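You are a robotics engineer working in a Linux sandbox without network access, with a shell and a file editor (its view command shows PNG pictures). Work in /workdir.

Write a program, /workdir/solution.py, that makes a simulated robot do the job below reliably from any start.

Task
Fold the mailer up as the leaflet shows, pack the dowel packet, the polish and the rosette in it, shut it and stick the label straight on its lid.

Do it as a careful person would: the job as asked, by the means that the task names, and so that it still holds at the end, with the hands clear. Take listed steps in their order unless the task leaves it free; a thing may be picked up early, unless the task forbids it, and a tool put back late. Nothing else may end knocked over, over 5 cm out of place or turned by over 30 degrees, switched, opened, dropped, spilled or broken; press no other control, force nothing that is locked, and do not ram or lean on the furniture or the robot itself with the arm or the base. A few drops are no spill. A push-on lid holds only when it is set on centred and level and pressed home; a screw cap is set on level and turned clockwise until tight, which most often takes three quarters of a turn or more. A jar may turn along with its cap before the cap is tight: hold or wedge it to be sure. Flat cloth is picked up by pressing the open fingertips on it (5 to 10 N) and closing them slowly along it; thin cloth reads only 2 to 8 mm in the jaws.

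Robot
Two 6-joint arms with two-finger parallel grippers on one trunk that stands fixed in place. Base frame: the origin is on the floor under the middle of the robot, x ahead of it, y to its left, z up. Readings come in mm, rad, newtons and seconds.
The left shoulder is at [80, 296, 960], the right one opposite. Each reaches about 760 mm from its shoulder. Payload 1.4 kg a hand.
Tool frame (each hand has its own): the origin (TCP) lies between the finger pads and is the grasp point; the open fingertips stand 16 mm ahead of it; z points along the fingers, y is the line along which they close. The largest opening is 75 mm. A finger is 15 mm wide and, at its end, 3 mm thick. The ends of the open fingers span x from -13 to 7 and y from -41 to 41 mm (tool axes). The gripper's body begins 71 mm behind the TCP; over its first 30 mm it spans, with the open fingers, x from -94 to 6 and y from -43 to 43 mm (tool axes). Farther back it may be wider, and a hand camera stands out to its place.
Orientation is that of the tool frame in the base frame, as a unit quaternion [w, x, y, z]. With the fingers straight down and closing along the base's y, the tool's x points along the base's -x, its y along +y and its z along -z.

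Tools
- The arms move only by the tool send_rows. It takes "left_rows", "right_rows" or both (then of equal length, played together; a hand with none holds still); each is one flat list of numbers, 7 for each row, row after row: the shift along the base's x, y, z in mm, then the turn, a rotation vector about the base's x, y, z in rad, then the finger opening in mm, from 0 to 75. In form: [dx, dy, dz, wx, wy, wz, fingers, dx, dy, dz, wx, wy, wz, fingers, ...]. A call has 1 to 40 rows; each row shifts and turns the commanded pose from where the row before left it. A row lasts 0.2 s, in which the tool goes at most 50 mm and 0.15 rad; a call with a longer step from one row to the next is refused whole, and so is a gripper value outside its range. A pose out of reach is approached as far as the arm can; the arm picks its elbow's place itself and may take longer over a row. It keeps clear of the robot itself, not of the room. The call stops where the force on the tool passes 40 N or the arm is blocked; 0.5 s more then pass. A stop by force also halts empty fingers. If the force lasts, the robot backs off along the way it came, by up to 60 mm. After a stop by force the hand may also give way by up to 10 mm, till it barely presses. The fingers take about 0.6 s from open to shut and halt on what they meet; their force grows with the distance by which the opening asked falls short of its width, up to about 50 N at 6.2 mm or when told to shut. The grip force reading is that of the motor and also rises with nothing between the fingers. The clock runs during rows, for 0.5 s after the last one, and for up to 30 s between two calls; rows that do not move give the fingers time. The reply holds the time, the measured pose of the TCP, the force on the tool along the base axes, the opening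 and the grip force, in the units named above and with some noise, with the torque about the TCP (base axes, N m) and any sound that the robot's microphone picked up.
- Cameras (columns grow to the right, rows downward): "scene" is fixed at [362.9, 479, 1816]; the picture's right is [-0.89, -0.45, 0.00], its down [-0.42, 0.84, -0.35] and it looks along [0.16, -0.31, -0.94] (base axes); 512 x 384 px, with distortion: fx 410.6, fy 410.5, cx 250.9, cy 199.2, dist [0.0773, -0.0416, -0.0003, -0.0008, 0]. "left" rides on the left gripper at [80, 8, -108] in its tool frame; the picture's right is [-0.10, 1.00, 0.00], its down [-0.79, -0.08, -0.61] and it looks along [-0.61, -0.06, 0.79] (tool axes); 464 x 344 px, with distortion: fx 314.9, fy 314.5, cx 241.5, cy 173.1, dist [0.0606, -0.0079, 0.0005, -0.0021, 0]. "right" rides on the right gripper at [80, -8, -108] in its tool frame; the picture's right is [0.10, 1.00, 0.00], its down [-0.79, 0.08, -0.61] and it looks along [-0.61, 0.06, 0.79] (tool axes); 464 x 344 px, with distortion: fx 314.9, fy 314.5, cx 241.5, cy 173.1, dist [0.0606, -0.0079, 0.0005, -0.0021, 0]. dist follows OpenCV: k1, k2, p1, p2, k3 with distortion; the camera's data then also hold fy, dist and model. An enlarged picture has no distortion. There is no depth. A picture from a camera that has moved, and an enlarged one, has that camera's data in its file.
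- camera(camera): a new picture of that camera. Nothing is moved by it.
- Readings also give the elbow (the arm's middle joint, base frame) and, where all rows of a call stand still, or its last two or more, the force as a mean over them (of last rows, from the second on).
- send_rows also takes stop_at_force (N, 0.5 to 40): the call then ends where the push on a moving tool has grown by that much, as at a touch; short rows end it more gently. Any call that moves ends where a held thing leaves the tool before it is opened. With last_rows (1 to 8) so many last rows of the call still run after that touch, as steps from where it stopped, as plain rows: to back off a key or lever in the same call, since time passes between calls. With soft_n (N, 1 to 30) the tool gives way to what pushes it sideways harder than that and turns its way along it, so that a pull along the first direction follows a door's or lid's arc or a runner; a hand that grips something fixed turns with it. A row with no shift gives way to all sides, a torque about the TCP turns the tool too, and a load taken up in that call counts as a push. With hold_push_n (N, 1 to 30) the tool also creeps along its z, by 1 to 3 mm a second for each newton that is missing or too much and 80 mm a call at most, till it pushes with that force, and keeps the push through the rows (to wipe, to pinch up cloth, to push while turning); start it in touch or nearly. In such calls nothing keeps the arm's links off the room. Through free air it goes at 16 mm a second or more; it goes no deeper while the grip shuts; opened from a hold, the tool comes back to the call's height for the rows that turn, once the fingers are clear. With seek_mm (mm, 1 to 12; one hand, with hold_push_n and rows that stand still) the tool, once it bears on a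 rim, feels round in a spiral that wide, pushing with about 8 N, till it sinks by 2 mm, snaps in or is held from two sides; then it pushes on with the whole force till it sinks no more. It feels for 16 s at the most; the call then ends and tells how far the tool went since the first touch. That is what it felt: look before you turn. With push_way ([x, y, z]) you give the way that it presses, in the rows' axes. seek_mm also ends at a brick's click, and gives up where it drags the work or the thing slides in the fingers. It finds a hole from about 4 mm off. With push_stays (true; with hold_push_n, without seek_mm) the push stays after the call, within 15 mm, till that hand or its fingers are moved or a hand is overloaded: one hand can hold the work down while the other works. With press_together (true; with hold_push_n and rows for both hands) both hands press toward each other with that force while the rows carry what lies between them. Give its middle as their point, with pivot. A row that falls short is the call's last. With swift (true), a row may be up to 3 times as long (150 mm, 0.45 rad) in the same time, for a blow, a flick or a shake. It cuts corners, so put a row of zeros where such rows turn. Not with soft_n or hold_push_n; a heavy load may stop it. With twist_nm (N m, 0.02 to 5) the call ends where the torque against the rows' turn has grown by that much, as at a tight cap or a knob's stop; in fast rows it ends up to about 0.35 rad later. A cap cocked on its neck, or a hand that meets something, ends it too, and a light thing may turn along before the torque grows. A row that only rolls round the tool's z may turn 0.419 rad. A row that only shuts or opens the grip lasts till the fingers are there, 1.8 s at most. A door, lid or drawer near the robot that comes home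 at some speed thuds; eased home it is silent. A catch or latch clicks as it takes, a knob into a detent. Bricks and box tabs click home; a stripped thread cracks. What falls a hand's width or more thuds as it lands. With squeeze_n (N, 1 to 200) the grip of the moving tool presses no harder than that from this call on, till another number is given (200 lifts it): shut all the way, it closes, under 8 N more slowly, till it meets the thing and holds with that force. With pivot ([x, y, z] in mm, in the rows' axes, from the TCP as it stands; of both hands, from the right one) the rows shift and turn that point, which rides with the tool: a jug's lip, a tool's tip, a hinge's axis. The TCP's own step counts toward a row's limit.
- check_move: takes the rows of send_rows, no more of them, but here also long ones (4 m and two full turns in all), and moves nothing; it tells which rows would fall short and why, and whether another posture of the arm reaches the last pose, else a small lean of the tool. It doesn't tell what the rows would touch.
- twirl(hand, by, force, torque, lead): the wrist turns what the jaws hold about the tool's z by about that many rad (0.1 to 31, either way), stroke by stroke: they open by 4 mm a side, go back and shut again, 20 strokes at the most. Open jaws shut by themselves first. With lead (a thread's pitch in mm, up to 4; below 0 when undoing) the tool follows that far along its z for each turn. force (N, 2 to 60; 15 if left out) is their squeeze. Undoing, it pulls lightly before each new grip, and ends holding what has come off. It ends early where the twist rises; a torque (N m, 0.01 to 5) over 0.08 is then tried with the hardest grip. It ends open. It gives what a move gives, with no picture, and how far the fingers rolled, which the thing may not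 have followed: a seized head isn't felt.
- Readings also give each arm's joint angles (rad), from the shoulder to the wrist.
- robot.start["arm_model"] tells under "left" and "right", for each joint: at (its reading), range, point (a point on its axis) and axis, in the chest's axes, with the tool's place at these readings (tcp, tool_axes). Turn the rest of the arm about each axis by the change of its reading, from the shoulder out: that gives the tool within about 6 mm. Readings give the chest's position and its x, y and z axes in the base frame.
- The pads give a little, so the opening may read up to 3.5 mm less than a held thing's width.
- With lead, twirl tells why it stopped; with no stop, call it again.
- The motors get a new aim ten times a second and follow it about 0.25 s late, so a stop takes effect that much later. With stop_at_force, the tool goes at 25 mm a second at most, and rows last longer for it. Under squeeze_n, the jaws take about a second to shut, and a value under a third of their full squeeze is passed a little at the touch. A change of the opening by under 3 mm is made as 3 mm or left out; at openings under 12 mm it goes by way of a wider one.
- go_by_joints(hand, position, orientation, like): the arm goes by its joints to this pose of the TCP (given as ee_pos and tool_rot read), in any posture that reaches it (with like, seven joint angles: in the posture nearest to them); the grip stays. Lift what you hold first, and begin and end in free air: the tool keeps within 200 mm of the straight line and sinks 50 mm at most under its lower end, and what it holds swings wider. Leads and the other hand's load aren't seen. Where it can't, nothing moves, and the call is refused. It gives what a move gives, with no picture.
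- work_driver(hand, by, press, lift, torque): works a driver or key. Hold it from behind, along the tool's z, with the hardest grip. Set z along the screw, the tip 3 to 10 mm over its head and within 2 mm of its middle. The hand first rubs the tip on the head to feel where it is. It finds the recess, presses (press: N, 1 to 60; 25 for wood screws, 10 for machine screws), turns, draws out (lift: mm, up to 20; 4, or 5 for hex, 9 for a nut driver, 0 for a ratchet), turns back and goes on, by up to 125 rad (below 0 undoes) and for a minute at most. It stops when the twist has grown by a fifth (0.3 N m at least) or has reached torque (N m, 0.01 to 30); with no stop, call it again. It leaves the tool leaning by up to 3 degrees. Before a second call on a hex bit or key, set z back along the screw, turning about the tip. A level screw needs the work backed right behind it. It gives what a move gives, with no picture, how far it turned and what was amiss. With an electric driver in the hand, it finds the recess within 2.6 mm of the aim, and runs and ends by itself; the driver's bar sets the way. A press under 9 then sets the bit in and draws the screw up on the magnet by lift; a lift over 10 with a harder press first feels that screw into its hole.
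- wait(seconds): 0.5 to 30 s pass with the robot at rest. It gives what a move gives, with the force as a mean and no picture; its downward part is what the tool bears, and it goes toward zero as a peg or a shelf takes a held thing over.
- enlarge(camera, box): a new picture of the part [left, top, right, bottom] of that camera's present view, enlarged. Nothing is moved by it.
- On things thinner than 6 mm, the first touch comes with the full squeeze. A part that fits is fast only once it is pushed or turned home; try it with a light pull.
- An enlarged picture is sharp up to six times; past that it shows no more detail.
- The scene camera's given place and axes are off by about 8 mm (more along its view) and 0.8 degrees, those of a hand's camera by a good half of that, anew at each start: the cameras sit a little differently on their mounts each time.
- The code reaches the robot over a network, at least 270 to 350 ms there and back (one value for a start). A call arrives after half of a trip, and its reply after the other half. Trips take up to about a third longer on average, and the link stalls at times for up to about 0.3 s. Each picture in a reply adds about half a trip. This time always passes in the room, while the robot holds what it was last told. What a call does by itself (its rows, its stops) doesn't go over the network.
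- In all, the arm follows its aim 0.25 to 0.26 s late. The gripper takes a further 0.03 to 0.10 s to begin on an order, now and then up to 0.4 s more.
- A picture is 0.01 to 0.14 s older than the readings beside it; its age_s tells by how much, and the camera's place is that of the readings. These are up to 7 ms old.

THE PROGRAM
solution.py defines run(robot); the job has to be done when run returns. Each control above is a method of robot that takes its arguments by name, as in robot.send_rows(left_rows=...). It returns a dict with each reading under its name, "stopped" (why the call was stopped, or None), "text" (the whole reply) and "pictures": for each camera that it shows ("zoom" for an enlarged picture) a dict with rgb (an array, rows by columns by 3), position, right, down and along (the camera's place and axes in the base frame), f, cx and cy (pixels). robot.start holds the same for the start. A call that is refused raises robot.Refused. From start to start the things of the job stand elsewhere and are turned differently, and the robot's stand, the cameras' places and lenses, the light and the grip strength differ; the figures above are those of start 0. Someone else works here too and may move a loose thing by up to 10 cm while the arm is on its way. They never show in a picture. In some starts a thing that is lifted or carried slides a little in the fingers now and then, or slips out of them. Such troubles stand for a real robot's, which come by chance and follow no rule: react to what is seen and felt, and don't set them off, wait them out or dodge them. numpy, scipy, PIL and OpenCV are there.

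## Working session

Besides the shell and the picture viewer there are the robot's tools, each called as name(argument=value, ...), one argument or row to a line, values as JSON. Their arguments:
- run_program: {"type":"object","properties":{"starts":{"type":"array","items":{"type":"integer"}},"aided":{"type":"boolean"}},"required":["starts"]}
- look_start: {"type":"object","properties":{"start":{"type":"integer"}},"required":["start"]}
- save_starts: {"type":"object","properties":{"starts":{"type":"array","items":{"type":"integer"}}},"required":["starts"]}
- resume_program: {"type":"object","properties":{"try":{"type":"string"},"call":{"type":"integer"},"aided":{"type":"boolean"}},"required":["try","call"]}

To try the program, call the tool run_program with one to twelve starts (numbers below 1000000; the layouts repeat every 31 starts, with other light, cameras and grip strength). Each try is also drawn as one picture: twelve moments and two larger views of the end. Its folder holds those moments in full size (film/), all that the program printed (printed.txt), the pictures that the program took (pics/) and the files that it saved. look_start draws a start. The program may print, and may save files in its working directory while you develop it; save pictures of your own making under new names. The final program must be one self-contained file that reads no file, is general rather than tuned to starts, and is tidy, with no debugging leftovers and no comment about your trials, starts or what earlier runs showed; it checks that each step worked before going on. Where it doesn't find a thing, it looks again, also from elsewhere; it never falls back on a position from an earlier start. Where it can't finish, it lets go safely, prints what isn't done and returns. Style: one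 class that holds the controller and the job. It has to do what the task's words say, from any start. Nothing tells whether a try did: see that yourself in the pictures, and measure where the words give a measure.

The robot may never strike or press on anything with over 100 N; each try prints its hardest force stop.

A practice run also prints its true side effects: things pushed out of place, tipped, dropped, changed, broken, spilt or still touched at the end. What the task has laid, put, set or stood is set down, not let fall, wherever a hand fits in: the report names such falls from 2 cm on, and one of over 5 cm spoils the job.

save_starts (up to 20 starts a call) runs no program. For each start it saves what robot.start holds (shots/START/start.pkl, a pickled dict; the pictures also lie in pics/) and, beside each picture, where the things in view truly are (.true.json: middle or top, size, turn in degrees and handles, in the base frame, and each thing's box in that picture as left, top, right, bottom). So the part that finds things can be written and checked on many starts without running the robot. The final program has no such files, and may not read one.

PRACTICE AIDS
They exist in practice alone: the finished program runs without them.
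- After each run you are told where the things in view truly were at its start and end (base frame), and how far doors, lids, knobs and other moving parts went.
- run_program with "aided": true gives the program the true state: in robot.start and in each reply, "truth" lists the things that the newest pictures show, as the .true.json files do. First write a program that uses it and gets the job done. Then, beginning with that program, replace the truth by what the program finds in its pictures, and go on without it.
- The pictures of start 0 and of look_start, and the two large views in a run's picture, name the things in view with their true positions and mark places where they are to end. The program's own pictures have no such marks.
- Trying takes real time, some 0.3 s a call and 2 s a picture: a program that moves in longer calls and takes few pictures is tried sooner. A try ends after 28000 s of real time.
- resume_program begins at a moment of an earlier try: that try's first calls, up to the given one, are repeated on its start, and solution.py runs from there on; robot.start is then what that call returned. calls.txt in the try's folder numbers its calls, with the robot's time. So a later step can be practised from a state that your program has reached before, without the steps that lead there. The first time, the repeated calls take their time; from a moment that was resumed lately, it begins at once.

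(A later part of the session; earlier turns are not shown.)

```bash
cd /workdir/dev; cat src/60_fold.py; cat dry.py; cat r.sh
```

```text
    # ---------------------------------------------------------------- the ways of the fingers

    @staticmethod
    def base_area(xs=(-70, 70), ys=(-36, 36)):
        return [(*xs, *ys, 0)]

    @staticmethod
    def side_areas(angles):
        """Where the side walls can be held down while they lie flat."""
        return [(s * inner, s * outer, -38, 38, drawback) for side, s in SIDES.items()
                for inner, outer, drawback in ((103, 140, 2), (158, 190, 3))
                if angles[f"{side} outer wall"] < 4 and bend_of(angles, side) < 8]

    def scoop_work(self, angles, name):
        """The pad of an open finger catches the far edge of a row of flat panels and lifts them round a crease."""
        panel = PANELS[name]
        push, reach = -panel["out"], ROWS[name][1]

        def script(across, tilt, lean, flip):
            R = pusher(push, tilt, lean, flip)
            hinge = (panel["hinge"] + across * panel["axis"] + flip * 35 * R[:, 1]) * [1, 1, 0] + sole(R, 70) * Z
            way = [stop(hinge - (reach + 5) * push + height * Z, R, 70) for height in (40, 0)]
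            for angle in np.linspace(0, 40, 6):
                tipped = turn(panel["axis"], angle)
                force = tipped @ (5 * push + (angle > 0) * panel["moment"] / reach * Z)
                way.append(stop(hinge - reach * tipped @ push, R, 70, {name: angle}, force))
            return way

        choices = [(abs(lean) / 8 + (tilt - 5) / 6, across, tilt, lean, flip) for across, tilt, lean, flip in
                   product((-27, 27), (5, 14), (-24, -12, 0, 12, 24), (1, -1))]
        return self.lay_out(angles, [name], script, choices, self.presses(self.base_area()))

    def crease_work(self, angles, side):
        """The shut fingers raise a side wall, bend its upper part over the ears and press that down outside them."""
        s, names = SIDES[side], [f"{side} {part}" for part in ("outer wall", "wall top", "inner wall")]
        # The three creases' angles, the fingertips' distance from the last one, and their push.
        marks = [(92, 20, 6, 34, 1.5), (92, 38, 8, 36, 2), (92, 56, 10, 34, 2), (92, 72, 10, 28, 2), (90, 84, 10, 26, 2.5),
                 (74, 72, 8, 23, 1.5), (60, 84, 10, 22, 2), (46, 98, 10, 22, 2.5), (32, 110, 10, 22, 2.5),
                 (17, 122, 10, 22, 3), (2, 138, 10, 22, 3)]

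        def script(across, tilt, lean, flip):
            way = self.swing_way(angles, names[0], 88, -s * across, (tilt, -10), lean, flip)
            R = pusher(-s * X, 17, lean, flip)
            for *folds, reach, push in marks:
                folds = dict(zip(names, folds))
                tip, normal = touching({**angles, **folds}, names[2], vec(s * (153 + reach), across, 0), R, 0)
                way.append(stop(tip, R, 0, folds, push * normal))
            return way + [stop(tip - 25 * normal, R), stop(tip - 25 * normal + 25 * s * X + 20 * Z, R)]

        choices = [(lean / 10 + (45 - tilt) / 5 + abs(y) / 12, y, tilt, -s * lean, flip) for y, tilt, lean, flip in
                   product((-24, -12, 0), (45, 35), (5, 15, 25, 35), (1, -1))]
        return self.lay_out(angles, row_and_ears(side), script, choices, self.presses(self.base_area((-10 * s, -70 * s))))

    def notch_work(self, angles):
        """The fingers spread in the front wall's notch and lift the wall."""
        hinge = PANELS["front wall"]["hinge"]

        def script(share, lean, flip):
            R = pusher(X, 0, lean, flip)
            way = [stop(vec(0, -105, height), R) for height in (40, 0)]
            for angle in np.linspace(0, 45, 6):
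                tipped = turn(X, -angle)
                grip = hinge + tipped @ (-46 * Y)
                held = turn(X, -share * angle)
                way.append(stop(grip + held @ vec(0, -6.4, -1.5), held @ R, 18, {"front wall": angle},
                                tipped @ Z * min(angle / 8, 1) * PANELS["front wall"]["moment"] / 46))
            return way

        choices = [(10 * (0.6 - share) + abs(lean) / 3, share, lean, flip)
                   for share, lean, flip in product((0.6, 0.4, 0.2), (-2, -8, -15), (1, -1))]
        return self.lay_out(angles, ["front wall"], script, choices, self.presses(self.base_area(ys=(-30, 15))))

    @staticmethod
    def swing_way(angles, name, top, across, tilts, lean, flip):
        """The shut fingers go under the end of a raised row of panels and push it round its first crease."""
        panel, rest, (last, length, near) = PANELS[name], angles[name], ROWS[name]
        way = []
        for angle in rest + (top - rest) * np.linspace(0, 1, int((top - rest) / 14) + 3) ** 1.2:
            reach = np.interp(angle, (75, 120), (length - 13, near))
            point = (panel["hinge"] + across * panel["axis"] + reach * panel["out"]) * [1, 1, 0]
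            chain = [n for n in PANELS[last]["chain"]
                     if name in PANELS[n]["chain"] and (point - PANELS[n]["hinge"]) @ panel["out"] > 0]
            R = pusher(-panel["out"], np.interp(angle, (45, 130), tilts), lean, flip)
            push = spring(name, rest, angle) / (reach + 3)
            folds = {**bowed(angles, chain[:-1], point, push), name: angle}
            tip, normal = touching({**angles, **folds}, chain[0], point, R, 0)
            tip[2] = max(tip[2], 1.5 + sole(R))
            way.append(stop(tip, R, 0, folds, push * normal))
        first = way[0]
        outside = first["tip"] + np.interp(rest, (15, 60), (26, 14)) * panel["out"] + 14 * max(-cos(rest), 0) * Z
        return [stop(outside + 45 * Z + 8 * panel["out"], first["R"]), stop(outside, first["R"])] + way

    def swing_work(self, angles, name, top):
        areas = self.side_areas(angles) + ([] if top > 130 else self.base_area())
        offsets = (-75, -30, 30, 75) if name == "front wall" else (-52, 0, 52)
        choices = [(abs(lean) / 10 + abs(tilts[0] - 45) / 5, across, tilts, lean, flip) for across, tilts, lean, flip in
                   product(offsets, ((45, 45), (45, 20), (35, 0)), (-35, -15, 0, 15, 35), (1, -1))]
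        return self.lay_out(angles, [name], partial(self.swing_way, angles, name, top), choices, self.presses(areas))

    @staticmethod
    def upright(angles):
        """How far the back wall may rise without bringing the wings into the way of a side wall that is still straight."""
        straight = any(bend_of(angles, side) < 55 for side in SIDES)
        return max(89 - 0.53 * angles["lid"], 80) if straight else 90

    def lean_work(self, angles):
        """A back wall that has risen too far is pushed back by way of its lid."""
        def script(across, tilt, lean, flip):
            R, way = pusher(Y, tilt, lean, flip), []
            for share in np.linspace(-0.1, 1, 6):
                folds = {"back wall": angles["back wall"] + share * (self.upright(angles) - 18 - angles["back wall"]),
                         "lid": angles["lid"] - 9 * share}
                tip, normal = touching({**angles, **folds}, "lid", vec(across, 185, CARD), R, 0)
                way.append(stop(tip, R, 0, folds, abs(share) * normal))
            return [stop(way[0]["tip"] - 12 * Y - back * R[:, 2], R) for back in (45, 0)] + way

        choices = [(abs(lean) / 10 + abs(across) / 40, across, tilt, lean, flip)
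                   for across, tilt, lean, flip in product((-45, 0, 45), (35, 45, 55), (-30, -15, 0, 15, 30), (1, -1))]
        return self.lay_out(angles, ["lid"], script, choices, self.presses(self.base_area() + self.side_areas(angles)))

    def upright_work(self, angles, name):
        """A creased wall that has been pushed back is pushed upright: the back wall by way of a wing of its lid."""
        if name == "front wall":
            return self.swing_work(angles, name, 93)

        def script(side, tilt, lean, flip):
            R, way = pusher(-Y, tilt, -SIDES[side] * lean, flip), []
            for angle in np.linspace(angles[name] - 3, self.upright(angles) + 1, 6):
                tip, normal = touching({**angles, name: angle}, f"{side} wing", vec(SIDES[side] * 106, 165, 0), R, 0)
                way.append(stop(tip, R, 0, {name: angle}, 0.4 * normal))
            return [stop(way[0]["tip"] + 10 * Y - back * R[:, 2], R) for back in (45, 0)] + way

        choices = [(abs(lean - 50) / 10, side, tilt, lean, flip)
                   for side, tilt, lean, flip in product(SIDES, (-10, 5, 20, 35), (20, 35, 50, 65), (1, -1))]
        return self.lay_out(angles, [name], script, choices, self.presses(self.base_area() + self.side_areas(angles)))

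    def flap_work(self, angles, name, top):
        """The shut fingers sweep an ear or a wing round toward the panel that bears it, which gives way a little."""
        panel, rest, wall = PANELS[name], angles[name], PANELS[name]["parent"]
        along, reach, lever, gives = (1.1, 29, 24, (13, 0, -17)) if wall == "lid" else (1.05, 31, 31, (6, 0, -10))
        point, inward = vec(panel["hinge"][0], along * panel["hinge"][1], 0) + reach * panel["out"], -PANELS[wall]["out"]
        steps = [{name: angle, wall: angles[wall] + np.interp(angle - rest, (0, 15), (0, 1))
                  * np.interp(angle, (20, 90, 150), gives)} for angle in np.linspace(rest, top, 10)]

        def script(slope, veer, roll):
            way = []
            for folds in steps:
                R = tool_axes(-panel["out"] * cos(slope) - Z * sin(slope), inward) @ turn(Z, roll)
                R = turn(cross(panel["out"], inward), np.interp(folds[name], (30, 130), veer)) @ R
                tip, normal = touching({**angles, **folds}, name, point, R, 0)
                way.append(stop(tip, R, 0, folds, normal * spring(name, rest, folds[name]) / lever))
            first = way[0]
            outside = first["tip"] + 10 * (panel["out"] * sin(rest) - inward * cos(rest))
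            return [stop(outside - back * first["R"][:, 2], first["R"]) for back in (55, 0)] + way

        slopes, veers = (30, 42, 55, 70), ((0, 0), (0, 30), (-20, -20), (-20, 10), (15, 35))
        if wall == "lid":
            slopes, veers = (22, 31, 40, 50), ((15, 35), (25, 25), (25, 50), (10, 10), (0, 30))
        choices = [(abs(slope - slopes[2]) / 15 + abs(veer[0] - veers[0][0]) / 10 + (roll % 180 > 0), slope, veer, roll)
                   for slope, veer, roll in product(slopes, veers, range(0, 360, 45))]
        return self.lay_out(angles, [name], script, choices,
                            self.clamps(SIDES, True) if wall == "lid" else self.presses(self.base_area() + self.side_areas(angles)))

    def roll_work(self, angles, side):
        """One finger raises a creased side wall and backs it, while the other pushes its inner part over and down."""
        s, names = SIDES[side], [f"{side} {part}" for part in ("outer wall", "wall top", "inner wall")]
        outer, top, inner = (angles[name] for name in names)
        # The two upper creases' angles, the pad's distance from the last one, the hand's least tilt, the push.
        steps = [*np.linspace((top, inner, 38, 10, 0), (80, 70, 43, 10, 2.2), 6),
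                 (76, 86, 38, 5, 2.4), (68, 104, 32, 0, 2.4), (64, 116, 27, 0, 2.4)]

        def script(across, flatter, lean, flip):
            way, steep = [], np.interp(top + inner, (55, 80), (60, 50)) - flatter
            for angle in np.linspace(outer - 3, 89, 5):
                R = pusher(-s * X, np.interp(angle, (40, 80), (45, steep)), lean, flip)
                pad, normal = touching({**angles, names[0]: angle}, names[0], vec(s * 133, across, 0), R, -flip)
                way.append(stop(pad + flip * 37 * R[:, 1], R, 74, {names[0]: angle}, normal * (angle - outer) / 35))
            for *folds, reach, least, push in steps:
                folds, point = dict(zip(names, (89, *folds))), vec(s * (153 + reach), across, 0)
                x, _, z = placed({**angles, **folds}, names[2], point)
                slant = max(least, heading((96 - s * x, z - 41)))
                R = pusher(-s * X, slant, lean, flip)
                pad, normal = touching({**angles, **folds}, names[2], point, R, flip)
                opening = (max(95 - s * pad[0], 0) + 1) / cos(slant)
                way.append(stop(pad - flip * opening / 2 * R[:, 1], R, opening, folds, normal * push - 2 * s * X))
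            first = way[0]
            start = [stop(first["tip"] + 8 * s * X - back * first["R"][:, 2], first["R"], 74) for back in (50, 0)]
            return start + way + [stop(way[-1]["tip"] - 55 * R[:, 2], R, 24, folds)]

        choices = [(lean / 10 + abs(y) / 12 + flatter / 2, y, flatter, -s * lean, flip) for y, flatter, lean, flip in
                   product((-24, -12, 0, 12), (0, 5), (5, 15, 25, 35), (1, -1))]
        return self.lay_out(angles, row_and_ears(side), script, choices, self.presses(self.base_area((-10 * s, -70 * s))),
                            *[self.clamps([OTHER[side]])] * int(locked(angles, OTHER[side])))

    def tuck_work(self, angles, top):
        """While the other hand holds the lid, the shut fingers push the tuck round, at first by its edge."""
        rest = angles["tuck"]

        def script(across, tilt, lean, flip):
            R, way = pusher(Y, tilt, lean, flip), []
            for angle in np.linspace(rest, top, 11):
                point = vec(across, np.interp(angle + angles["lid"] - tilt, (0, 30), (236, 241)), 0)
                tip, normal = touching({**angles, "tuck": angle}, "tuck", point, R, 0)
                way.append(stop(tip, R, 0, {"tuck": angle}, normal * spring("tuck", rest, angle) / 27))
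            outside = way[0]["tip"] - 10 * unit(way[0]["force"])
            return [stop(outside + back * (Z - 0.4 * R[:, 2]), R) for back in (35, 0)] + way

        choices = [(abs(lean) / 10 + abs(across) / 20 + abs(tilt - 35) / 4, across, tilt, lean, flip) for across, tilt, lean, flip in
                   product((-30, 0, 30), (20, 28, 35, 45), (-30, -15, 0, 15, 30), (1, -1))]
        return self.lay_out(angles, ["tuck"], script, choices, self.clamps(lid=panel_frames(angles)["lid"]))

    def shut_work(self, angles):
        """The fingers straddle the crease between lid and tuck and bring it down, the tuck bent in to pass the front wall."""
        upright = 90 - angles["back wall"]
        start = angles["lid"] - upright
        # The lid's and the tuck's angles, a pad's distance from the crease between them, and the slack in the jaws.
        marks = [(start, angles["tuck"], 22, 8), (start + 6, angles["tuck"] + 6, 22, 4)]
        marks += [(a, np.interp(a, (25, 41, 53, 62, 70), (106, 117, 122, 122, 116)), np.interp(a, (25, 48, 70), (24, 30, 25)), 0)
                  for a in np.linspace(np.clip(start + 12, 25, 62), 70, 8)]
        marks += [(71, 100, 32, None), (80, 96, 26, None), (89, 90, 22, None)]

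        def script(tilts, lean, flip):
            way = []
            for lid, tuck, reach, slack in marks:
                folds = {"lid": lid + upright, "tuck": tuck}
                frames, R = panel_frames({**angles, **folds}), pusher(Y, np.interp(lid, (20, 55), tilts), lean, flip)
                (top, on_top), (front, on_front), closing = frames["lid"], frames["tuck"], flip * R[:, 1]
                force = top[:, 2] * spring("lid", angles["lid"], folds["lid"]) / 75
                if slack is None:
                    opening, tip = 56, top @ vec(0, 204 - reach, 0) + on_top - 28 * closing
                else:
                    pad, push = front @ vec(0, 204 + reach, 0) + on_front, spring("tuck", angles["tuck"], tuck) / reach
                    opening = (on_top - pad) @ top[:, 2] / (closing @ top[:, 2]) + slack
                    tip, force = pad + opening / 2 * closing, force + push * (front[:, 2] + 0.3 * top[:, 2])
                way.append(stop(tip - 7 * abs(sin(lean)) * R[:, 2], R, opening, folds, force))
            above = [{**way[0], "tip": way[0]["tip"] + height * Z, "force": 0 * Z} for height in (45, 8)]
            return above + way + [{**way[-1], "tip": tip + 50 * Z}]

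        choices = [(abs(lean) / 5 + abs(tilts[1] - 25) / 5 + (tilts[0] + 10) / 5, tilts, lean, flip) for tilts, lean, flip in
                   product(((-10, 15), (-10, 25), (0, 15), (0, 25)), (-20, -10, 0, 10, 20), (1, -1))]
        return self.lay_out(angles, ["lid"], script, choices)

    def grips(self, name):
        """Headings and leans in which the right hand can take a thing off the table, with their room to spare."""
        thing, (length, width, _) = self.things[name], THINGS[name]
        found = np.array(list(product(thing["yaw"] + np.arange(0, 360, 90 if width else 15), range(10, 61, 5))))
        tips, Rs = (np.array(part) for part in zip(*(grip_pose(thing["middle"] * [1, 1, 0] + TABLE * Z, *grip) for grip in found)))
        q, slack = self.solve("right", np.stack([tips, tips + 70 * Z], 1), Rs[:, None])
        self.map_room(without=name)
        gaps = self.gaps(self.balls("right", q, 72.0), *self.surroundings("right")[:2]) + 9 * (np.arange(len(RADII)) < 6)
        self.map_room()
        spare = np.minimum(gaps.min((1, 2)), 60 * slack.min(1) - 3)
        return found[spare > 2], np.minimum(spare[spare > 2], 10)

    def pack_work(self, angles, name):
        """The right hand, leaning away from the lid, sets a thing down in the tray, clear of what is packed."""
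        (length, width, height), (grips, spare), rng = THINGS[name], self.grips(name), np.random.default_rng(2)
        if not len(grips):
            raise Failure(f"the {name} is out of reach")
        card, packed = cKDTree(card_points(angles)), cKDTree(np.concatenate([[1e3 * Z], *self.packed.values()]))

        def script(x, y, heading, lean, grip, yaw):
            tip, R = grip_pose(vec(x, y, CARD + 1 + length / 2 * abs(sin(lean - grip[1]))), heading, lean)
            opening = (length if abs(cos(yaw - heading)) > 0.5 or not width else width) + 9
            return [stop(tip + share * (Z - lean / 90 * Y), R, opening) for share in (95, 65, 40, 20, 0)]

        choices = []
        for n in rng.integers(len(grips), size=1500):
            x, y, heading, lean = rng.normal((*SPOTS[name], 0, grips[n, 1]), (6, 5, 12 if width else 20, 8))
            settings = x, y, heading, lean, grips[n], heading + self.things[name]["yaw"] - grips[n, 0]
            way, body = script(*settings), block((x, y), THINGS[name], settings[-1]) + (CARD - TABLE) * Z
            balls = np.array([s["tip"] + (HAND[:, :3] + np.outer(HAND[:, 3], Y) * s["opening"] / 2) @ s["R"].T for s in way])
            over_floor = balls[..., 2] > 15
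            gap = min((card.query(balls)[0] - HAND[:, 4])[over_floor].min(), (packed.query(balls)[0] - HAND[:, 4]).min() + 3,
                      packed.query(body)[0].min(), *(np.r_[70, 49] - body[:, :2].max(0)), *(body[:, :2].min(0) + [70, 46]))
            if gap > 0 and abs(lean - grips[n, 1]) < 16:
                choices.append((20 - 2 * min(gap, 6) - spare[n] / 2 + abs(lean - grips[n, 1]) / 5
                                + np.hypot(*(vec(x, y) - SPOTS[name])) / 4 - 5, *settings))
        if not choices:
            raise Failure(f"there is no room for the {name}")
        return dict(self.lay_out(angles, ["base"], script, sorted(choices, key=lambda choice: choice[0])[:120]), hands=["right"])

    def peel_way(self, tilt, lean, flip):
        """The fingertips' places on their way round the label's free end and up off the feeder, and the hand's axes."""
        middle, yaw = self.label
        inward = -turn(Z, yaw) @ X
        marks = np.array([(-45, 45), (-30, 0), (0, 0), (9, 22), (15, 36), (21, 50), (21, 85)])
        return middle + (LABEL[1] / 2 - OVERHANG) * inward + marks @ [inward, Z], pusher(inward, tilt, lean, flip)

    @staticmethod
    def lay_way(side, grip, reach=OVERHANG, aside=0.0, skew=0.0):
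        """The label's far edge goes onto the lid, the rest is lowered round that edge, and the open jaws draw back."""
        ahead, R = side * Y, pusher(side * Y, 52, grip[1] + skew, grip[2])
        far = LABEL_SPOT + LABEL[1] / 2 * ahead - aside * cross(Z, ahead)
        tips = [far + reach * (Z * sin(slope) - ahead * cos(slope)) + height * Z
                for slope, height in ((38, 60), (38, 22), (38, 0), (23, 0), (11, 0), (3, 0))]
        opened = tips[-1] + 8 * grip[2] * R[:, 1]
        return [stop(tip, R) for tip in tips] + [stop(opened - back * ahead + up * Z, R, 16)
                                                 for back, up in ((0, 0), (30, 0), (50, 45))]

    def label_grips(self):
        """The hand that best reaches the label on its feeder, and the grips in which it can take it, with their drawbacks."""
        found = []
        for hand, *grip in product(SIDES, (44, 52, 60), (-20, 0, 20), (1, -1)):
            q, slack = self.solve(hand, *self.peel_way(*grip))
            gaps = self.gaps(self.balls(hand, q, 34.0), *self.surroundings(hand)[:2])[:, 22:]
            spare = min(gaps.min(), 80 * slack.min() - 4, 10)
            if spare > 0:
                found.append((10 - spare + abs(grip[0] - 52) / 4 + abs(grip[1]) / 5, hand, grip))
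        if not found:
            raise Failure("the label is out of reach")
        return min(found)[1], [(drawback, grip) for drawback, hand, grip in found if hand == min(found)[1]]

    def label_work(self, angles, hand, grips):
        """A hand lays the label on the lid, from the front or from behind."""
        choices = [(drawback, side, grip) for drawback, grip in grips for side in (1, -1)]
        return dict(self.lay_out(angles, ["base"], self.lay_way, choices), hands=[hand])

    def dab_work(self, angles, middle):
        """Both fingertips press the label down, from one end to the other."""
        def script(side, lean, flip):
            R = pusher(X, 0, lean, flip)
            tips = [middle + side * y * Y + sole(R) * Z for y in (30, 10, -10, -30)]
            return [stop(tip, R, 28) for tip in (tips[0] + 45 * Z, *tips, tips[-1] + 45 * Z)]

        choices = [(abs(lean) / 10 + (side < 0), side, lean, flip)
                   for side, lean, flip in product((1, -1), range(-45, 46, 15), (1, -1))]
        return self.lay_out(angles, ["base"], script, choices)
"""kinematic dry run"""
from off import *
class Dry(MailerJob):
    def __init__(s,b,quiet=True):
        s.__dict__.update(b.__dict__);s.__dict__.pop('note',0);s.quiet=quiet;s.rows=0;s.legs=0;s.w={h:0. for h in SIDES};s.lines=[]
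    def note(s,*a):
        if not s.quiet: print('   ',*map(fmt,a),flush=True)
    say=note
    def mark(s,a=''):s.marked=a
    def st(s,*a):pass
    def watch(s):pass
    def closeup(s,*a):pass
    def peek(s,*a):pass
    def joints(s,h): return s.aim[h] if h in s.aim else super().joints(h)
    def links(s,h): return s.joints(h)
    def width(s,h): return 13.4 if 16<s.grip[h]<19 else max(s.grip[h],2.)
    def play(s,h,p,**k):
        s.grip[h]=p[-1][1];s.command[h]=p[-1][0];s.rows+=len(p)+5
        return True
    def learn_friction(s,*a):pass
    def look(s,*a):return dict(at=1e3*Z)
    def zoom(s,*a):pass
    def refine(s,*a):pass
    def locate(s,*a):return True
    def look_round(s):pass
    def check_unmoved(s):pass
    def search(s,h,find,near):
        return MailerJob.search(s,h,lambda p:1,near) and s.label
    def find_things(s,p):return {k:{"match":1,**v} for k,v in s.things.items()}
    def find_label(s,*a):return None
    def held_label(s,*a):return ()
    def label_on_lid(s):s.check();return LABEL_SPOT,0
    def where(s,e): return [f.name for f in traceback.extract_tb(e.__traceback__)][1:]
    def holding(s,*a):return s.grip['right']<1
    truth={}
    def check(s,*a):
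        s.park(*SIDES);s.angles={**s.angles,**(a[0] if a else {})}
    def slide(s,*a): s.legs+=1;super().slide(*a)
    def carry_out(s,plan,action):
        s.lines.append(f"{plan['hand'][0]} {plan['score']:.0f}");super().carry_out(plan,action)
def whole(b,first=1,last=99):
    t=time.time()
    try:
        for name,step in list(b.steps().items())[first:last]:
            more=True
            while more:
                legs=b.legs;n=len(b.lines);b.marked=''
                more=step()
                if len(b.lines)>n: print(f'  {short(b.marked)}:{b.lines[-1]}',end='',flush=True)
                elif b.tries['slide']: print(f' @{b.legs-legs}{b.place.round().astype(int).tolist()}',end='',flush=True)
                if b.tries['slide']>3: raise Failure('slides')
            print(f' <{short(name)}>',end='',flush=True)
    except Failure as e: print(' FAIL',e,traceback.format_exc() if not b.quiet else b.where(e),end='')
    print(f'  | {b.rows*.2:.0f}s cpu {time.time()-t:.0f}')
if __name__=='__main__':
    for a in sys.argv[1:]:
        print(a,end=' ')
        if ':' in a: r,n=a.split(':');whole(Dry(loadstate(r,int(n)),quiet=False))
        else: whole(Dry(world(int(a))))
#!/bin/sh
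cd /workdir/dev; PYTHONPATH=$PYTHONPATH:/workdir/dev exec python3 "$@"
```

```bash
cd /workdir/dev; sed -n 328,451p src/10_head.py; sed -n 1,25p src/50_plan.py
```

```text
        frames[name] = folded, t + (R - folded) @ panel["hinge"]
    return frames


def card_points(angles):
    return np.concatenate([PANELS[name]["points"] @ R.T + t for name, (R, t) in panel_frames(angles).items()])


def placed(angles, name, point):
    """Where a point of a panel, given in the flat blank's frame, has got to."""
    R, t = panel_frames(angles)[name]
    return R @ point + t


def touching(angles, name, point, R, lead):
    """Where a pad's tip is when its finger touches a panel's face near a point on it, and the way that it pushes.

    The finger is the one on the side of the tool's y given by lead; with lead 0 the fingers are shut."""
    (axes, shift), face = panel_frames(angles)[name], -1 if point[2] else 1
    finger = np.concatenate([FINGER * [1, side, 1] for side in ([lead] if lead else [1, -1])]) @ R.T @ axes
    depth = (face * finger[over(name, finger + point), 2]).max(initial=0)
    return axes @ (point - face * depth * Z) + shift, face * axes[:, 2]


def sole(R, opening=0.0):
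    """How far the fingers' lowest corner lies below the middle of their tips, for one or many sets of axes."""
    return -(np.concatenate([FINGER * [1, s, 1] + s * opening / 2 * Y for s in (1, -1)]) @ R[..., 2, :].T).min(0)


def finger_gap(card, tips, Rs, openings):
    """How near the fingers come to a tree of the card's points, up to 7 mm, in one or many poses."""
    local = np.concatenate([FINGER * [1, s, 1] + np.multiply.outer(openings, [s * Y / 2]) for s in (1, -1)], -2)
    return card.query(tips[..., None, :] + local @ Rs.swapaxes(-1, -2), distance_upper_bound=7)[0].min(-1, initial=7)


def limited(v, most):
    return v * min(1, most / (np.linalg.norm(v) + 1e-9))


def span(rest):
    """How far a crease that rests at an angle bends on before it gives way."""
    return max(rest, 0) * (1 / KEEPS - 1) + GIVE


def spring(name, rest, angle):
    """The moment with which a crease resists at an angle."""
    return PANELS[name]["moment"] * np.clip((angle - rest) / span(rest), 0.02, 1)


def sprung(angle):
    """The angle to which a crease springs back from this one."""
    return KEEPS * (angle - GIVE)


def bowed(angles, names, point, push):
    """The angles of the creases between a push on a point and the crease that it works on."""
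    panels = {name: PANELS[name] for name in names}
    return {name: angles[name] + span(angles[name]) * min(push * (point - p["hinge"]) @ p["out"] / p["moment"], 1)
            for name, p in panels.items()}


def needed_press(holds, tips, forces):
    """How hard each of some points must be held down, for the mailer neither to slide nor to tip under these pushes."""
    twist = np.abs(cross(tips - holds[:, None], forces)[..., 2]) / np.where(np.abs(holds[:, :1]) < 93.2, 90, 45)
    press = (forces[:, 2] + (np.linalg.norm(forces[:, :2], axis=1) + twist) / 0.55).max(1)
    for way, edge in ((X, 93.2), (-X, 93.2), (Y, 51.6), (-Y, 51.6)):
        tipping = (forces[:, 2] * (edge - tips @ way) + forces @ way * tips[:, 2]).max()
        lever = edge - holds @ way
        hinged = tipping + forces[:, 2].max() * 60 * (lever < -53) - 65
        press = np.maximum(press, np.where(lever > 0, (tipping - 50) / np.maximum(lever, 1), hinged))
    return press


def side_wall(side, outer, bend):
    """A side wall's three angles, from the first and the sum of the other two."""
    top = np.interp(bend, (0, 75, 180), (0, 72, 86))
    return {f"{side} outer wall": outer, f"{side} wall top": top, f"{side} inner wall": bend - top}


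def bend_of(angles, side):
    return angles[f"{side} wall top"] + angles[f"{side} inner wall"]


def row_and_ears(side):
    return [f"{side} {part}" for part in ("outer wall", "back ear", "front ear")]


def locked(angles, side):
    return angles[f"{side} outer wall"] > 80 and bend_of(angles, side) > 160


def stop(tip, R, opening=0.0, folds=None, force=0 * Z):
    """A pose on a hand's way in the box's frame, with the folds that have changed by then and the push it takes."""
    return dict(tip=tip, R=R, opening=opening, folds=folds or {}, force=force)


def shifted(way, shift):
    return [{**s, "tip": s["tip"] + shift} for s in way]


def fold(name, lay_out, action, *outcomes):
    """A step of the folding: its name, what lays out its work, its action, and the angles that should or may come of it."""
    return name, lay_out, action, outcomes


def cast(origin, directions, frames):
    """The panel that each ray meets first (-1 for none), and how far off."""
    first, distance = np.full(len(directions), -1), np.full(len(directions), 1e5)
    for name, (R, t) in frames.items():
        o, d = (origin - t) @ R, directions @ R
        far = ((CARD if o[2] > CARD / 2 else 0) - o[2]) / np.where(d[:, 2] == 0, 1e-9, d[:, 2])
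        hit = over(name, o + far[:, None] * d) & (far > 0) & (far < distance)
        first[hit], distance[hit] = NAMES.index(name), far[hit]
    return first, distance


def box_frame(place):
    return turn(Z, place[2]), vec(place[0], place[1], TABLE)


class Failure(Exception):
    """A step that could not be done."""



    # ---------------------------------------------------------------- planning

    def lay_out(self, angles, creases, script, choices, *holds):
        """All ways to work on some creases, one for each (drawback, settings), and all holds for the other hand.

        Ways in which the fingers come near card that these creases do not carry count as worse."""
        ways = [script(*settings) for _, *settings in choices]
        cards = [card_points({**angles, **s["folds"]}) for s in ways[0]]
        work = {key: np.array([[s[key] for s in way] for way in ways], float) for key in ("tip", "R", "opening", "force")}
        gap, carried = np.full(len(ways), 7.0), np.any([RIDES[name] for name in creases], 0)[SOURCE]
        for i, card in enumerate(cards):
            card = cKDTree(card[~carried & (card[:, 2] > 2 * CARD)])
            gap = np.minimum(gap, finger_gap(card, *(work[key][:, i] for key in ("tip", "R", "opening"))))
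        return dict(work, settings=choices, ways=ways, cards=[cKDTree(card) for card in cards], hands=list(SIDES), gap=gap,
                    cost=[choice[0] for choice in choices] + (7 - gap) ** 2, holds=holds and self.clear_of(holds, cards))

    @staticmethod
    def presses(areas, count=12000):
        """Ways to press on one of some areas, each given by its x and y limits and its drawback; and their level."""
        rng = np.random.default_rng(1)
        opening = rng.choice((0.0, 36.0, 62.0), count)
        angles = rng.uniform((0, -58, -180), (360, 58, 180), (count, 3))
        angles[opening > 0, 2] = 0
        Rs = Rotation.from_euler("ZYZ", angles, degrees=True).as_matrix() @ DOWN
```

```bash
cd /workdir/dev; cat src/70_do.py
```

```text
    # ---------------------------------------------------------------- working on the card

    def at(self, tip, R=None, opening=None, force=None, **_):
        """A stop for a move, from its values in the box's frame."""
        M, origin = box_frame(self.place)
        pushes = force is not None and force.any()
        return origin + M @ tip, None if R is None else M @ R, opening, M @ force if pushes else None

    def tip(self, hand):
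        M, origin = box_frame(self.place)
        return (self.pose(hand)[0] - origin) @ M

    def touch_down(self, hand, tip):
        """Lower the fingers till they bear on what lies at about this place; tells how much higher they are."""
        self.move(hand, self.at(tip + 8 * Z), step=12, exact=3)
        self.move(hand, self.at(tip + 3 * Z), exact=1.2)
        self.move(hand, self.at(tip, force=-3 * Z), self.at(tip, force=-5 * Z))
        self.st(hand, "touch")
        return (self.tip(hand)[2] - tip[2]) * Z

    def take_hold(self, hand, tip, force):
        """Press the mailer down with a force or, with none, clamp its wall."""
        if not force:
            if self.move(hand, self.at(tip), step=12, exact=1.5):
                self.move(hand, (None, None, 0), rest=2)
            if not 0.8 < self.width(hand) < 15:
                raise Failure(f"the {hand} hand missed its hold")
            return
        self.move(hand, self.at(tip + 5 * Z), step=12, exact=2.5)
        press = [self.at(tip, force=-share * force * Z) for share in (0, 0.3, 0.6, 1)]
        if not self.move(hand, *press, step=6):
            raise Failure(f"the {hand} hand cannot hold the mailer down")

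    def let_go(self, hand, hold):
        if hold[0]["opening"] == CLAMP:
            self.move(hand, (None, None, CLAMP), rest=1)
        self.move(hand, self.at(hold[0]["tip"] + 4 * Z), self.at(**hold[1]), step=12)

    def follow(self, hand, way):
        """Go along a way stop by stop, pushing harder where the fingers lag; tells how many stops were reached."""
        extra = 0 * Z
        for i, s in enumerate(way):
            for again in (True, False):
                free = self.move(hand, self.at(**{**s, "force": s["force"] + extra}), step=12)
                self.st(hand, f"{[round(a) for a in s['folds'].values()]} plan {s['force'].round(1)} extra {extra.round(1)}")
                self.watch()
                lag = s["tip"] - self.tip(hand)
                if np.linalg.norm(lag) > (26 if free and again else 17 if free or again else 7):
                    return i
                J = box_frame(self.place)[0].T @ self.true_pose(hand, self.aim[hand])[2][:3]
                extra = limited(extra + 0.7 * np.linalg.solve(J / STIFFNESS @ J.T + 0.3 * np.eye(3), lag), 3)
                if np.linalg.norm(lag) < (3 if s is way[-1] or not free else 12):
                    break
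        return len(way)

    def swing(self, hand, way):
        self.move(hand, self.at(**way[1]), step=12, exact=1.5)
        reached = self.follow(hand, way[2:])
        self.peek()
        self.retrace(hand, way[:reached + 3])

    def sweep(self, hand, way):
        """Push a stiff flap round, the harder the less it yields, and keep up with the holding hand as that gives way."""
        def target(s):
            held, axes = self.pose(OTHER[hand])
            return held + axes @ rest_axes.T @ (self.at(**s)[0] - rest)

        (rest, rest_axes), extra = self.pose(OTHER[hand]), 0 * Z
        self.move(hand, self.at(**way[1]), step=12, exact=1.5)
        self.move(hand, self.at(way[2]["tip"]))
        for i in range(3, len(way)):
            _, R, _, force = self.at(**way[i])
            spin = cross(unit(self.at(**way[i - 1])[3]), unit(force))
            extra = exp(spin) @ extra
            for _ in range(4):
                self.move(hand, (target(way[i]), R, 0, force + extra), step=12)
                lag = cross(unit(spin), cross(target(way[i]) - self.pose(hand)[0], unit(spin)))
                self.st(hand, f"{[round(a) for a in way[i]['folds'].values()]} plan {way[i]['force'].round(1)} extra {(extra @ box_frame(self.place)[0]).round(1)} lag {lag @ unit(force):.1f}/{np.linalg.norm(lag):.1f} held {((target(way[i]) - self.at(**way[i])[0]) @ box_frame(self.place)[0]).round(1)}")
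                self.watch()
                extra = limited(extra + 0.12 * lag, 4)
                if np.linalg.norm(lag) < 5 or lag @ unit(force) < 0:
                    break
            if lag @ unit(force) < -13:
                return self.move(hand, (self.pose(hand)[0] - 60 * R[:, 2],), step=10)
            if lag @ unit(force) > 10:
                break
        self.peek()
        self.retrace(hand, way[:i + 1])

    def retrace(self, hand, way):
        """Go back along a way, so that the card springs back gently."""
        self.move(hand, *(self.at(**{**s, "force": None}) for s in way[-2::-1]), step=25)

    def crease(self, hand, way):
        self.move(hand, self.at(**way[1]), step=12, exact=1.5)
        reached = self.follow(hand, way[2:-2])
        if reached < len(way) - 7:
            return self.retrace(hand, way[:reached + 3])
        self.move(hand, *(self.at(**s) for s in way[-2:]), step=10)
        self.peek()

    def roll(self, hand, way):
        """The jaws rise as they close on the double wall, so that its tab clears the base, and pinch it till it clicks."""
        self.move(hand, self.at(**way[1]), step=12, exact=1.5)
        inward, clicks = np.sign(way[6]["force"]) * X, self.clicks
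        reached = self.follow(hand, way[2:6] + shifted(way[6:7], 6 * inward))
        way = shifted(way, np.clip((self.tip(hand) - way[6]["tip"]) @ inward - 1, -2, 5) * inward)
        reached += self.follow(hand, way[7:-4]) if reached == 5 else 0
        if reached < len(way) - 7:
            tip, R = self.pose(hand)
            return self.move(hand, (tip, None, 74), (tip - 60 * R[:, 2],), step=8)
        self.move(hand, *(self.at(**s) for s in way[-4:-1]), step=2.5, rest=1, squeeze_n=20)
        for pinch in range(3):
            self.move(hand, (None, None, 0), rest=4, squeeze_n=20)
            self.st(hand, "pinched")
            self.peek()
            self.move(hand, self.at(self.tip(hand), force=-4 * Z), rest=2, step=3, squeeze_n=8)
            self.move(hand, self.at(self.tip(hand)), (None, None, 15), step=1.5, rest=2)
            self.st(hand, "eased")
            self.peek()
            if self.clicks > clicks:
                break
            self.move(hand, self.at(self.tip(hand) + 5 * Z, None, 18), step=3)
        self.move(hand, (None, None, way[-1]["opening"]), self.at(**way[-1]), step=8)

    def scoop(self, hand, way):
        way = shifted(way, self.touch_down(hand, way[1]["tip"]))
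        self.move(hand, self.at(way[2]["tip"], force=1.3 * way[2]["force"] - 3 * Z), step=3, rest=2)
        self.st(hand, "loaded")
        self.move(hand, *(self.at(**s) for s in way[2:]), step=5, rest=2)
        self.st(hand, "up")
        self.peek()
        self.move(hand, self.at(way[-1]["tip"]), self.at(way[-1]["tip"] - 25 * unit(way[2]["force"])), step=8)

    def spread_in_notch(self, hand, tip):
        """Set the shut fingers on the table in the flat front wall's notch and spread them; tells how much higher they are."""
        self.move(hand, self.at(tip + self.touch_down(hand, tip), None, 18, vec(0, 1.5, -4)), step=3, rest=2)
        self.st(hand, "spread")
        self.closeup(hand)
        return (self.tip(hand)[2] - tip[2]) * Z

    def lift_by_notch(self, hand, way):
        way = shifted(way, self.spread_in_notch(hand, way[1]["tip"]))
        self.follow(hand, way[3:])
        self.closeup(hand)
        self.peek()
        self.move(hand, *(self.at(**{**s, "force": None}) for s in way[-2:4:-1]))
        self.move(hand, (None, None, 0), rest=1)
        self.move(hand, self.at(self.tip(hand) + vec(0, -25, 25)))

    def shut(self, hand, way):
        """Guide the tuck in, then press the lid home."""
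        self.move(hand, self.at(**way[1]), step=12, exact=1.5)
        reached, clicks = self.follow(hand, way[2:-1]), self.clicks
        for force in (5, 10, 18) if reached == len(way) - 3 else ():
            self.move(hand, self.at(way[-2]["tip"], force=-force * Z), step=4, rest=2)
            self.st(hand, "pressed")
            self.peek()
            if self.clicks > clicks:
                break
        self.move(hand, self.at(self.tip(hand), None, 70), self.at(self.tip(hand) + 50 * Z), step=8)

    def fetch(self, name, grip):
        """Take a thing off the table with the right hand, unless it has been moved; tells whether it is held."""
        middle = self.things[name]["middle"]
        tip, R = grip_pose(middle * [1, 1, 0] + TABLE * Z, *grip)
        self.go("right", tip + 70 * Z, R, 75)
        self.move("right", (tip + 38 * Z,), exact=2)
        pic = self.look("right")
        seen = self.find_things(pic).get(name)
        aside = np.linalg.norm(cross(unit(seen["middle"] - pic["at"]), middle - pic["at"])) if seen else np.inf
        self.note("before", name, aside, seen and ((seen["middle"] - middle).round(1), seen["match"]))
        if aside < 10 or self.tries[f"pack the {name}"] % 3 == 2 and not 16 < aside < np.inf:
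            self.move("right", (tip + 20 * Z,), (tip,), step=8, exact=2)
            self.st("right", "round it")
            if self.pose("right")[0][2] - tip[2] < 6:
                self.move("right", (None, None, 0), rest=3, squeeze_n=11)
                self.st("right", "gripped")
            if not self.holding(name):
                self.move("right", (None, None, 75), rest=1)
        self.move("right", (tip + 70 * Z,), step=10)
        return self.holding(name)

    def put_back(self, thing, grip):
        tip, R = grip_pose(thing["middle"] * [1, 1, 0] + TABLE * Z, *grip)
        self.go("right", tip + 70 * Z, R, load=28)
        self.move("right", (tip,), step=8, exact=2)
        self.move("right", (None, None, 75), rest=2)
        self.move("right", (tip + 70 * Z,))

    def holding(self, name):
        return any(size and -6 < self.width("right") - size < 5 for size in THINGS[name][:2])

    def set_down(self, name, plan):
        """Carry a thing into the tray and let go of it, unless it has slipped from the fingers."""
        way, (x, y, *_, yaw) = plan["way"], plan["settings"][1:]
        self.go("right", *self.at(**way[0])[:2], load=28)
        self.refine("right")
        self.move("right", self.at(way[1]["tip"]), exact=1.5)
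        if not self.holding(name):
            return
        self.move("right", *(self.at(s["tip"]) for s in way[2:]), step=8, exact=2)
        self.st("right", "down")
        self.peek()
        self.packed[name] = block((x, y), THINGS[name], yaw) + (CARD - TABLE) * Z
        self.move("right", (None, None, self.width("right") + 9), rest=3)
        self.move("right", *(self.at(s["tip"]) for s in way[-2::-1]), step=8)

    def peel(self, hand, grip):
        """Take the label by its free end and peel it off the feeder; tells whether it is off."""
        tips, R = self.peel_way(*grip)
        self.go(hand, tips[0], R, 34)
        self.move(hand, (tips[1],), exact=2)
        self.move(hand, (tips[2],), step=8, exact=1.5)
        self.move(hand, (None, None, 0), rest=3)
        self.st(hand, "pinched")
        self.move(hand, *((tip,) for tip in tips[3:]), step=5)
        self.st(hand, "peeled")
        left = self.find_label(self.zoom(self.label[0], 330))
        return self.width(hand) > 0.15 or left is None or np.linalg.norm(left[0] - self.label[0]) > 10

    def lay(self, hand, side, grip):
        """Carry the label to the lid, see how it sits in the fingers, and lay it on."""
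        way = self.lay_way(side, grip)
        self.go(hand, *self.at(**way[0])[:2], load=70)
        self.refine(hand)
        self.move(hand, self.at(**way[1]), exact=1.5)
        way = self.lay_way(side, grip, *self.held_label(hand, side))
        self.move(hand, self.at(**way[1]), exact=1.5)
        self.peek()
        for s in way[2:6]:
            self.move(hand, self.at(**s), step=5, exact=None if s is way[5] else 2)
        self.peek()
        self.carried = {}
        self.move(hand, self.at(**way[6]), step=3, rest=2)
        self.move(hand, self.at(**way[7]), step=3)
        self.move(hand, self.at(**way[8]))

    def dab(self, hand, way):
        for s in way[1:-1]:
            self.move(hand, self.at(s["tip"] + 8 * Z), exact=3)
            self.move(hand, *(self.at(s["tip"], force=-force * Z) for force in (0, 3, 5)), step=4, rest=3)
            self.st(hand, "dab")
            self.move(hand, self.at(s["tip"] + 12 * Z), step=6)
        self.move(hand, self.at(**way[-1]))

    def carry_out(self, plan, action):
        """One hand holds the card, if need be, while the other works."""
        hand, hold = plan["hand"], plan.get("hold")
        self.note("plan", hand, plan["settings"], plan["score"], *((hold[0]["tip"], hold[0]["R"][:, 2], hold[0]["R"][:, 1], hold[0]["opening"], plan["press"]) if hold else ()))
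        self.park(*SIDES)
        if hold:
            self.go(OTHER[hand], *self.at(**hold[1])[:3])
            self.refine(OTHER[hand])
        try:
            if hold:
                self.take_hold(OTHER[hand], hold[0]["tip"], plan["press"])
                self.st(OTHER[hand], "hold")
            self.go(hand, *self.at(**plan["way"][0])[:3])
            self.refine(hand)
            action(hand, plan["way"])
            self.park(hand)
        finally:
            if hold:
                self.let_go(OTHER[hand], hold)

    def slide(self, hand, grip, path):
        """Take the mailer by a handle and slide it through a row of places."""
        def pose(place):
            return self.handle_pose(hand, grip, *box_frame(place))

        self.park(OTHER[hand])
        tip, R = pose(self.place)
        pressed, spread = grip["R"] is None, 0 < grip["opening"] < 20
        free, held = (0, grip["opening"]) if spread else (grip["opening"], 0)
        self.go(hand, tip - 45 * R[:, 2], R, free)
        self.refine(hand)
        path = uniform_filter1d(np.r_[[self.place], path[1:], path[-1:]], 3, axis=0, mode="nearest")
        if spread and grip["tip"][2] < 5:
            grip = {**grip, "tip": grip["tip"] + self.spread_in_notch(hand, grip["tip"] * [1, 1, 0])}
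        elif not self.move(hand, pose(self.place), step=12, exact=None if pressed else 1.2):
            return self.move(hand, (tip - 45 * R[:, 2],))
        self.move(hand, (*pose(self.place), held, -6 * Z if pressed else None), rest=1)
        self.st(hand, "taken")
        for first in range(1, len(path), 4):
            if spread and self.width(hand) > held - 0.6 or not spread and not pressed and self.width(hand) < 0.8:
                break
            stops = []
            for place in path[first:first + 4]:
                ahead = unit(pose(place)[0] - pose(self.place)[0] + 1e-6)
                stops.append((*pose(place), held, 3 * ahead - 6 * Z if pressed else None))
                self.place = place
            self.move(hand, *stops, step=10)
            self.st(hand, "slid")
        tip, R = self.pose(hand)
        self.place = self.place + (tip - pose(self.place)[0]) * [1, 1, 0]
        self.move(hand, (tip, None, free), rest=1)
        self.move(hand, (tip - 35 * R[:, 2],))
```

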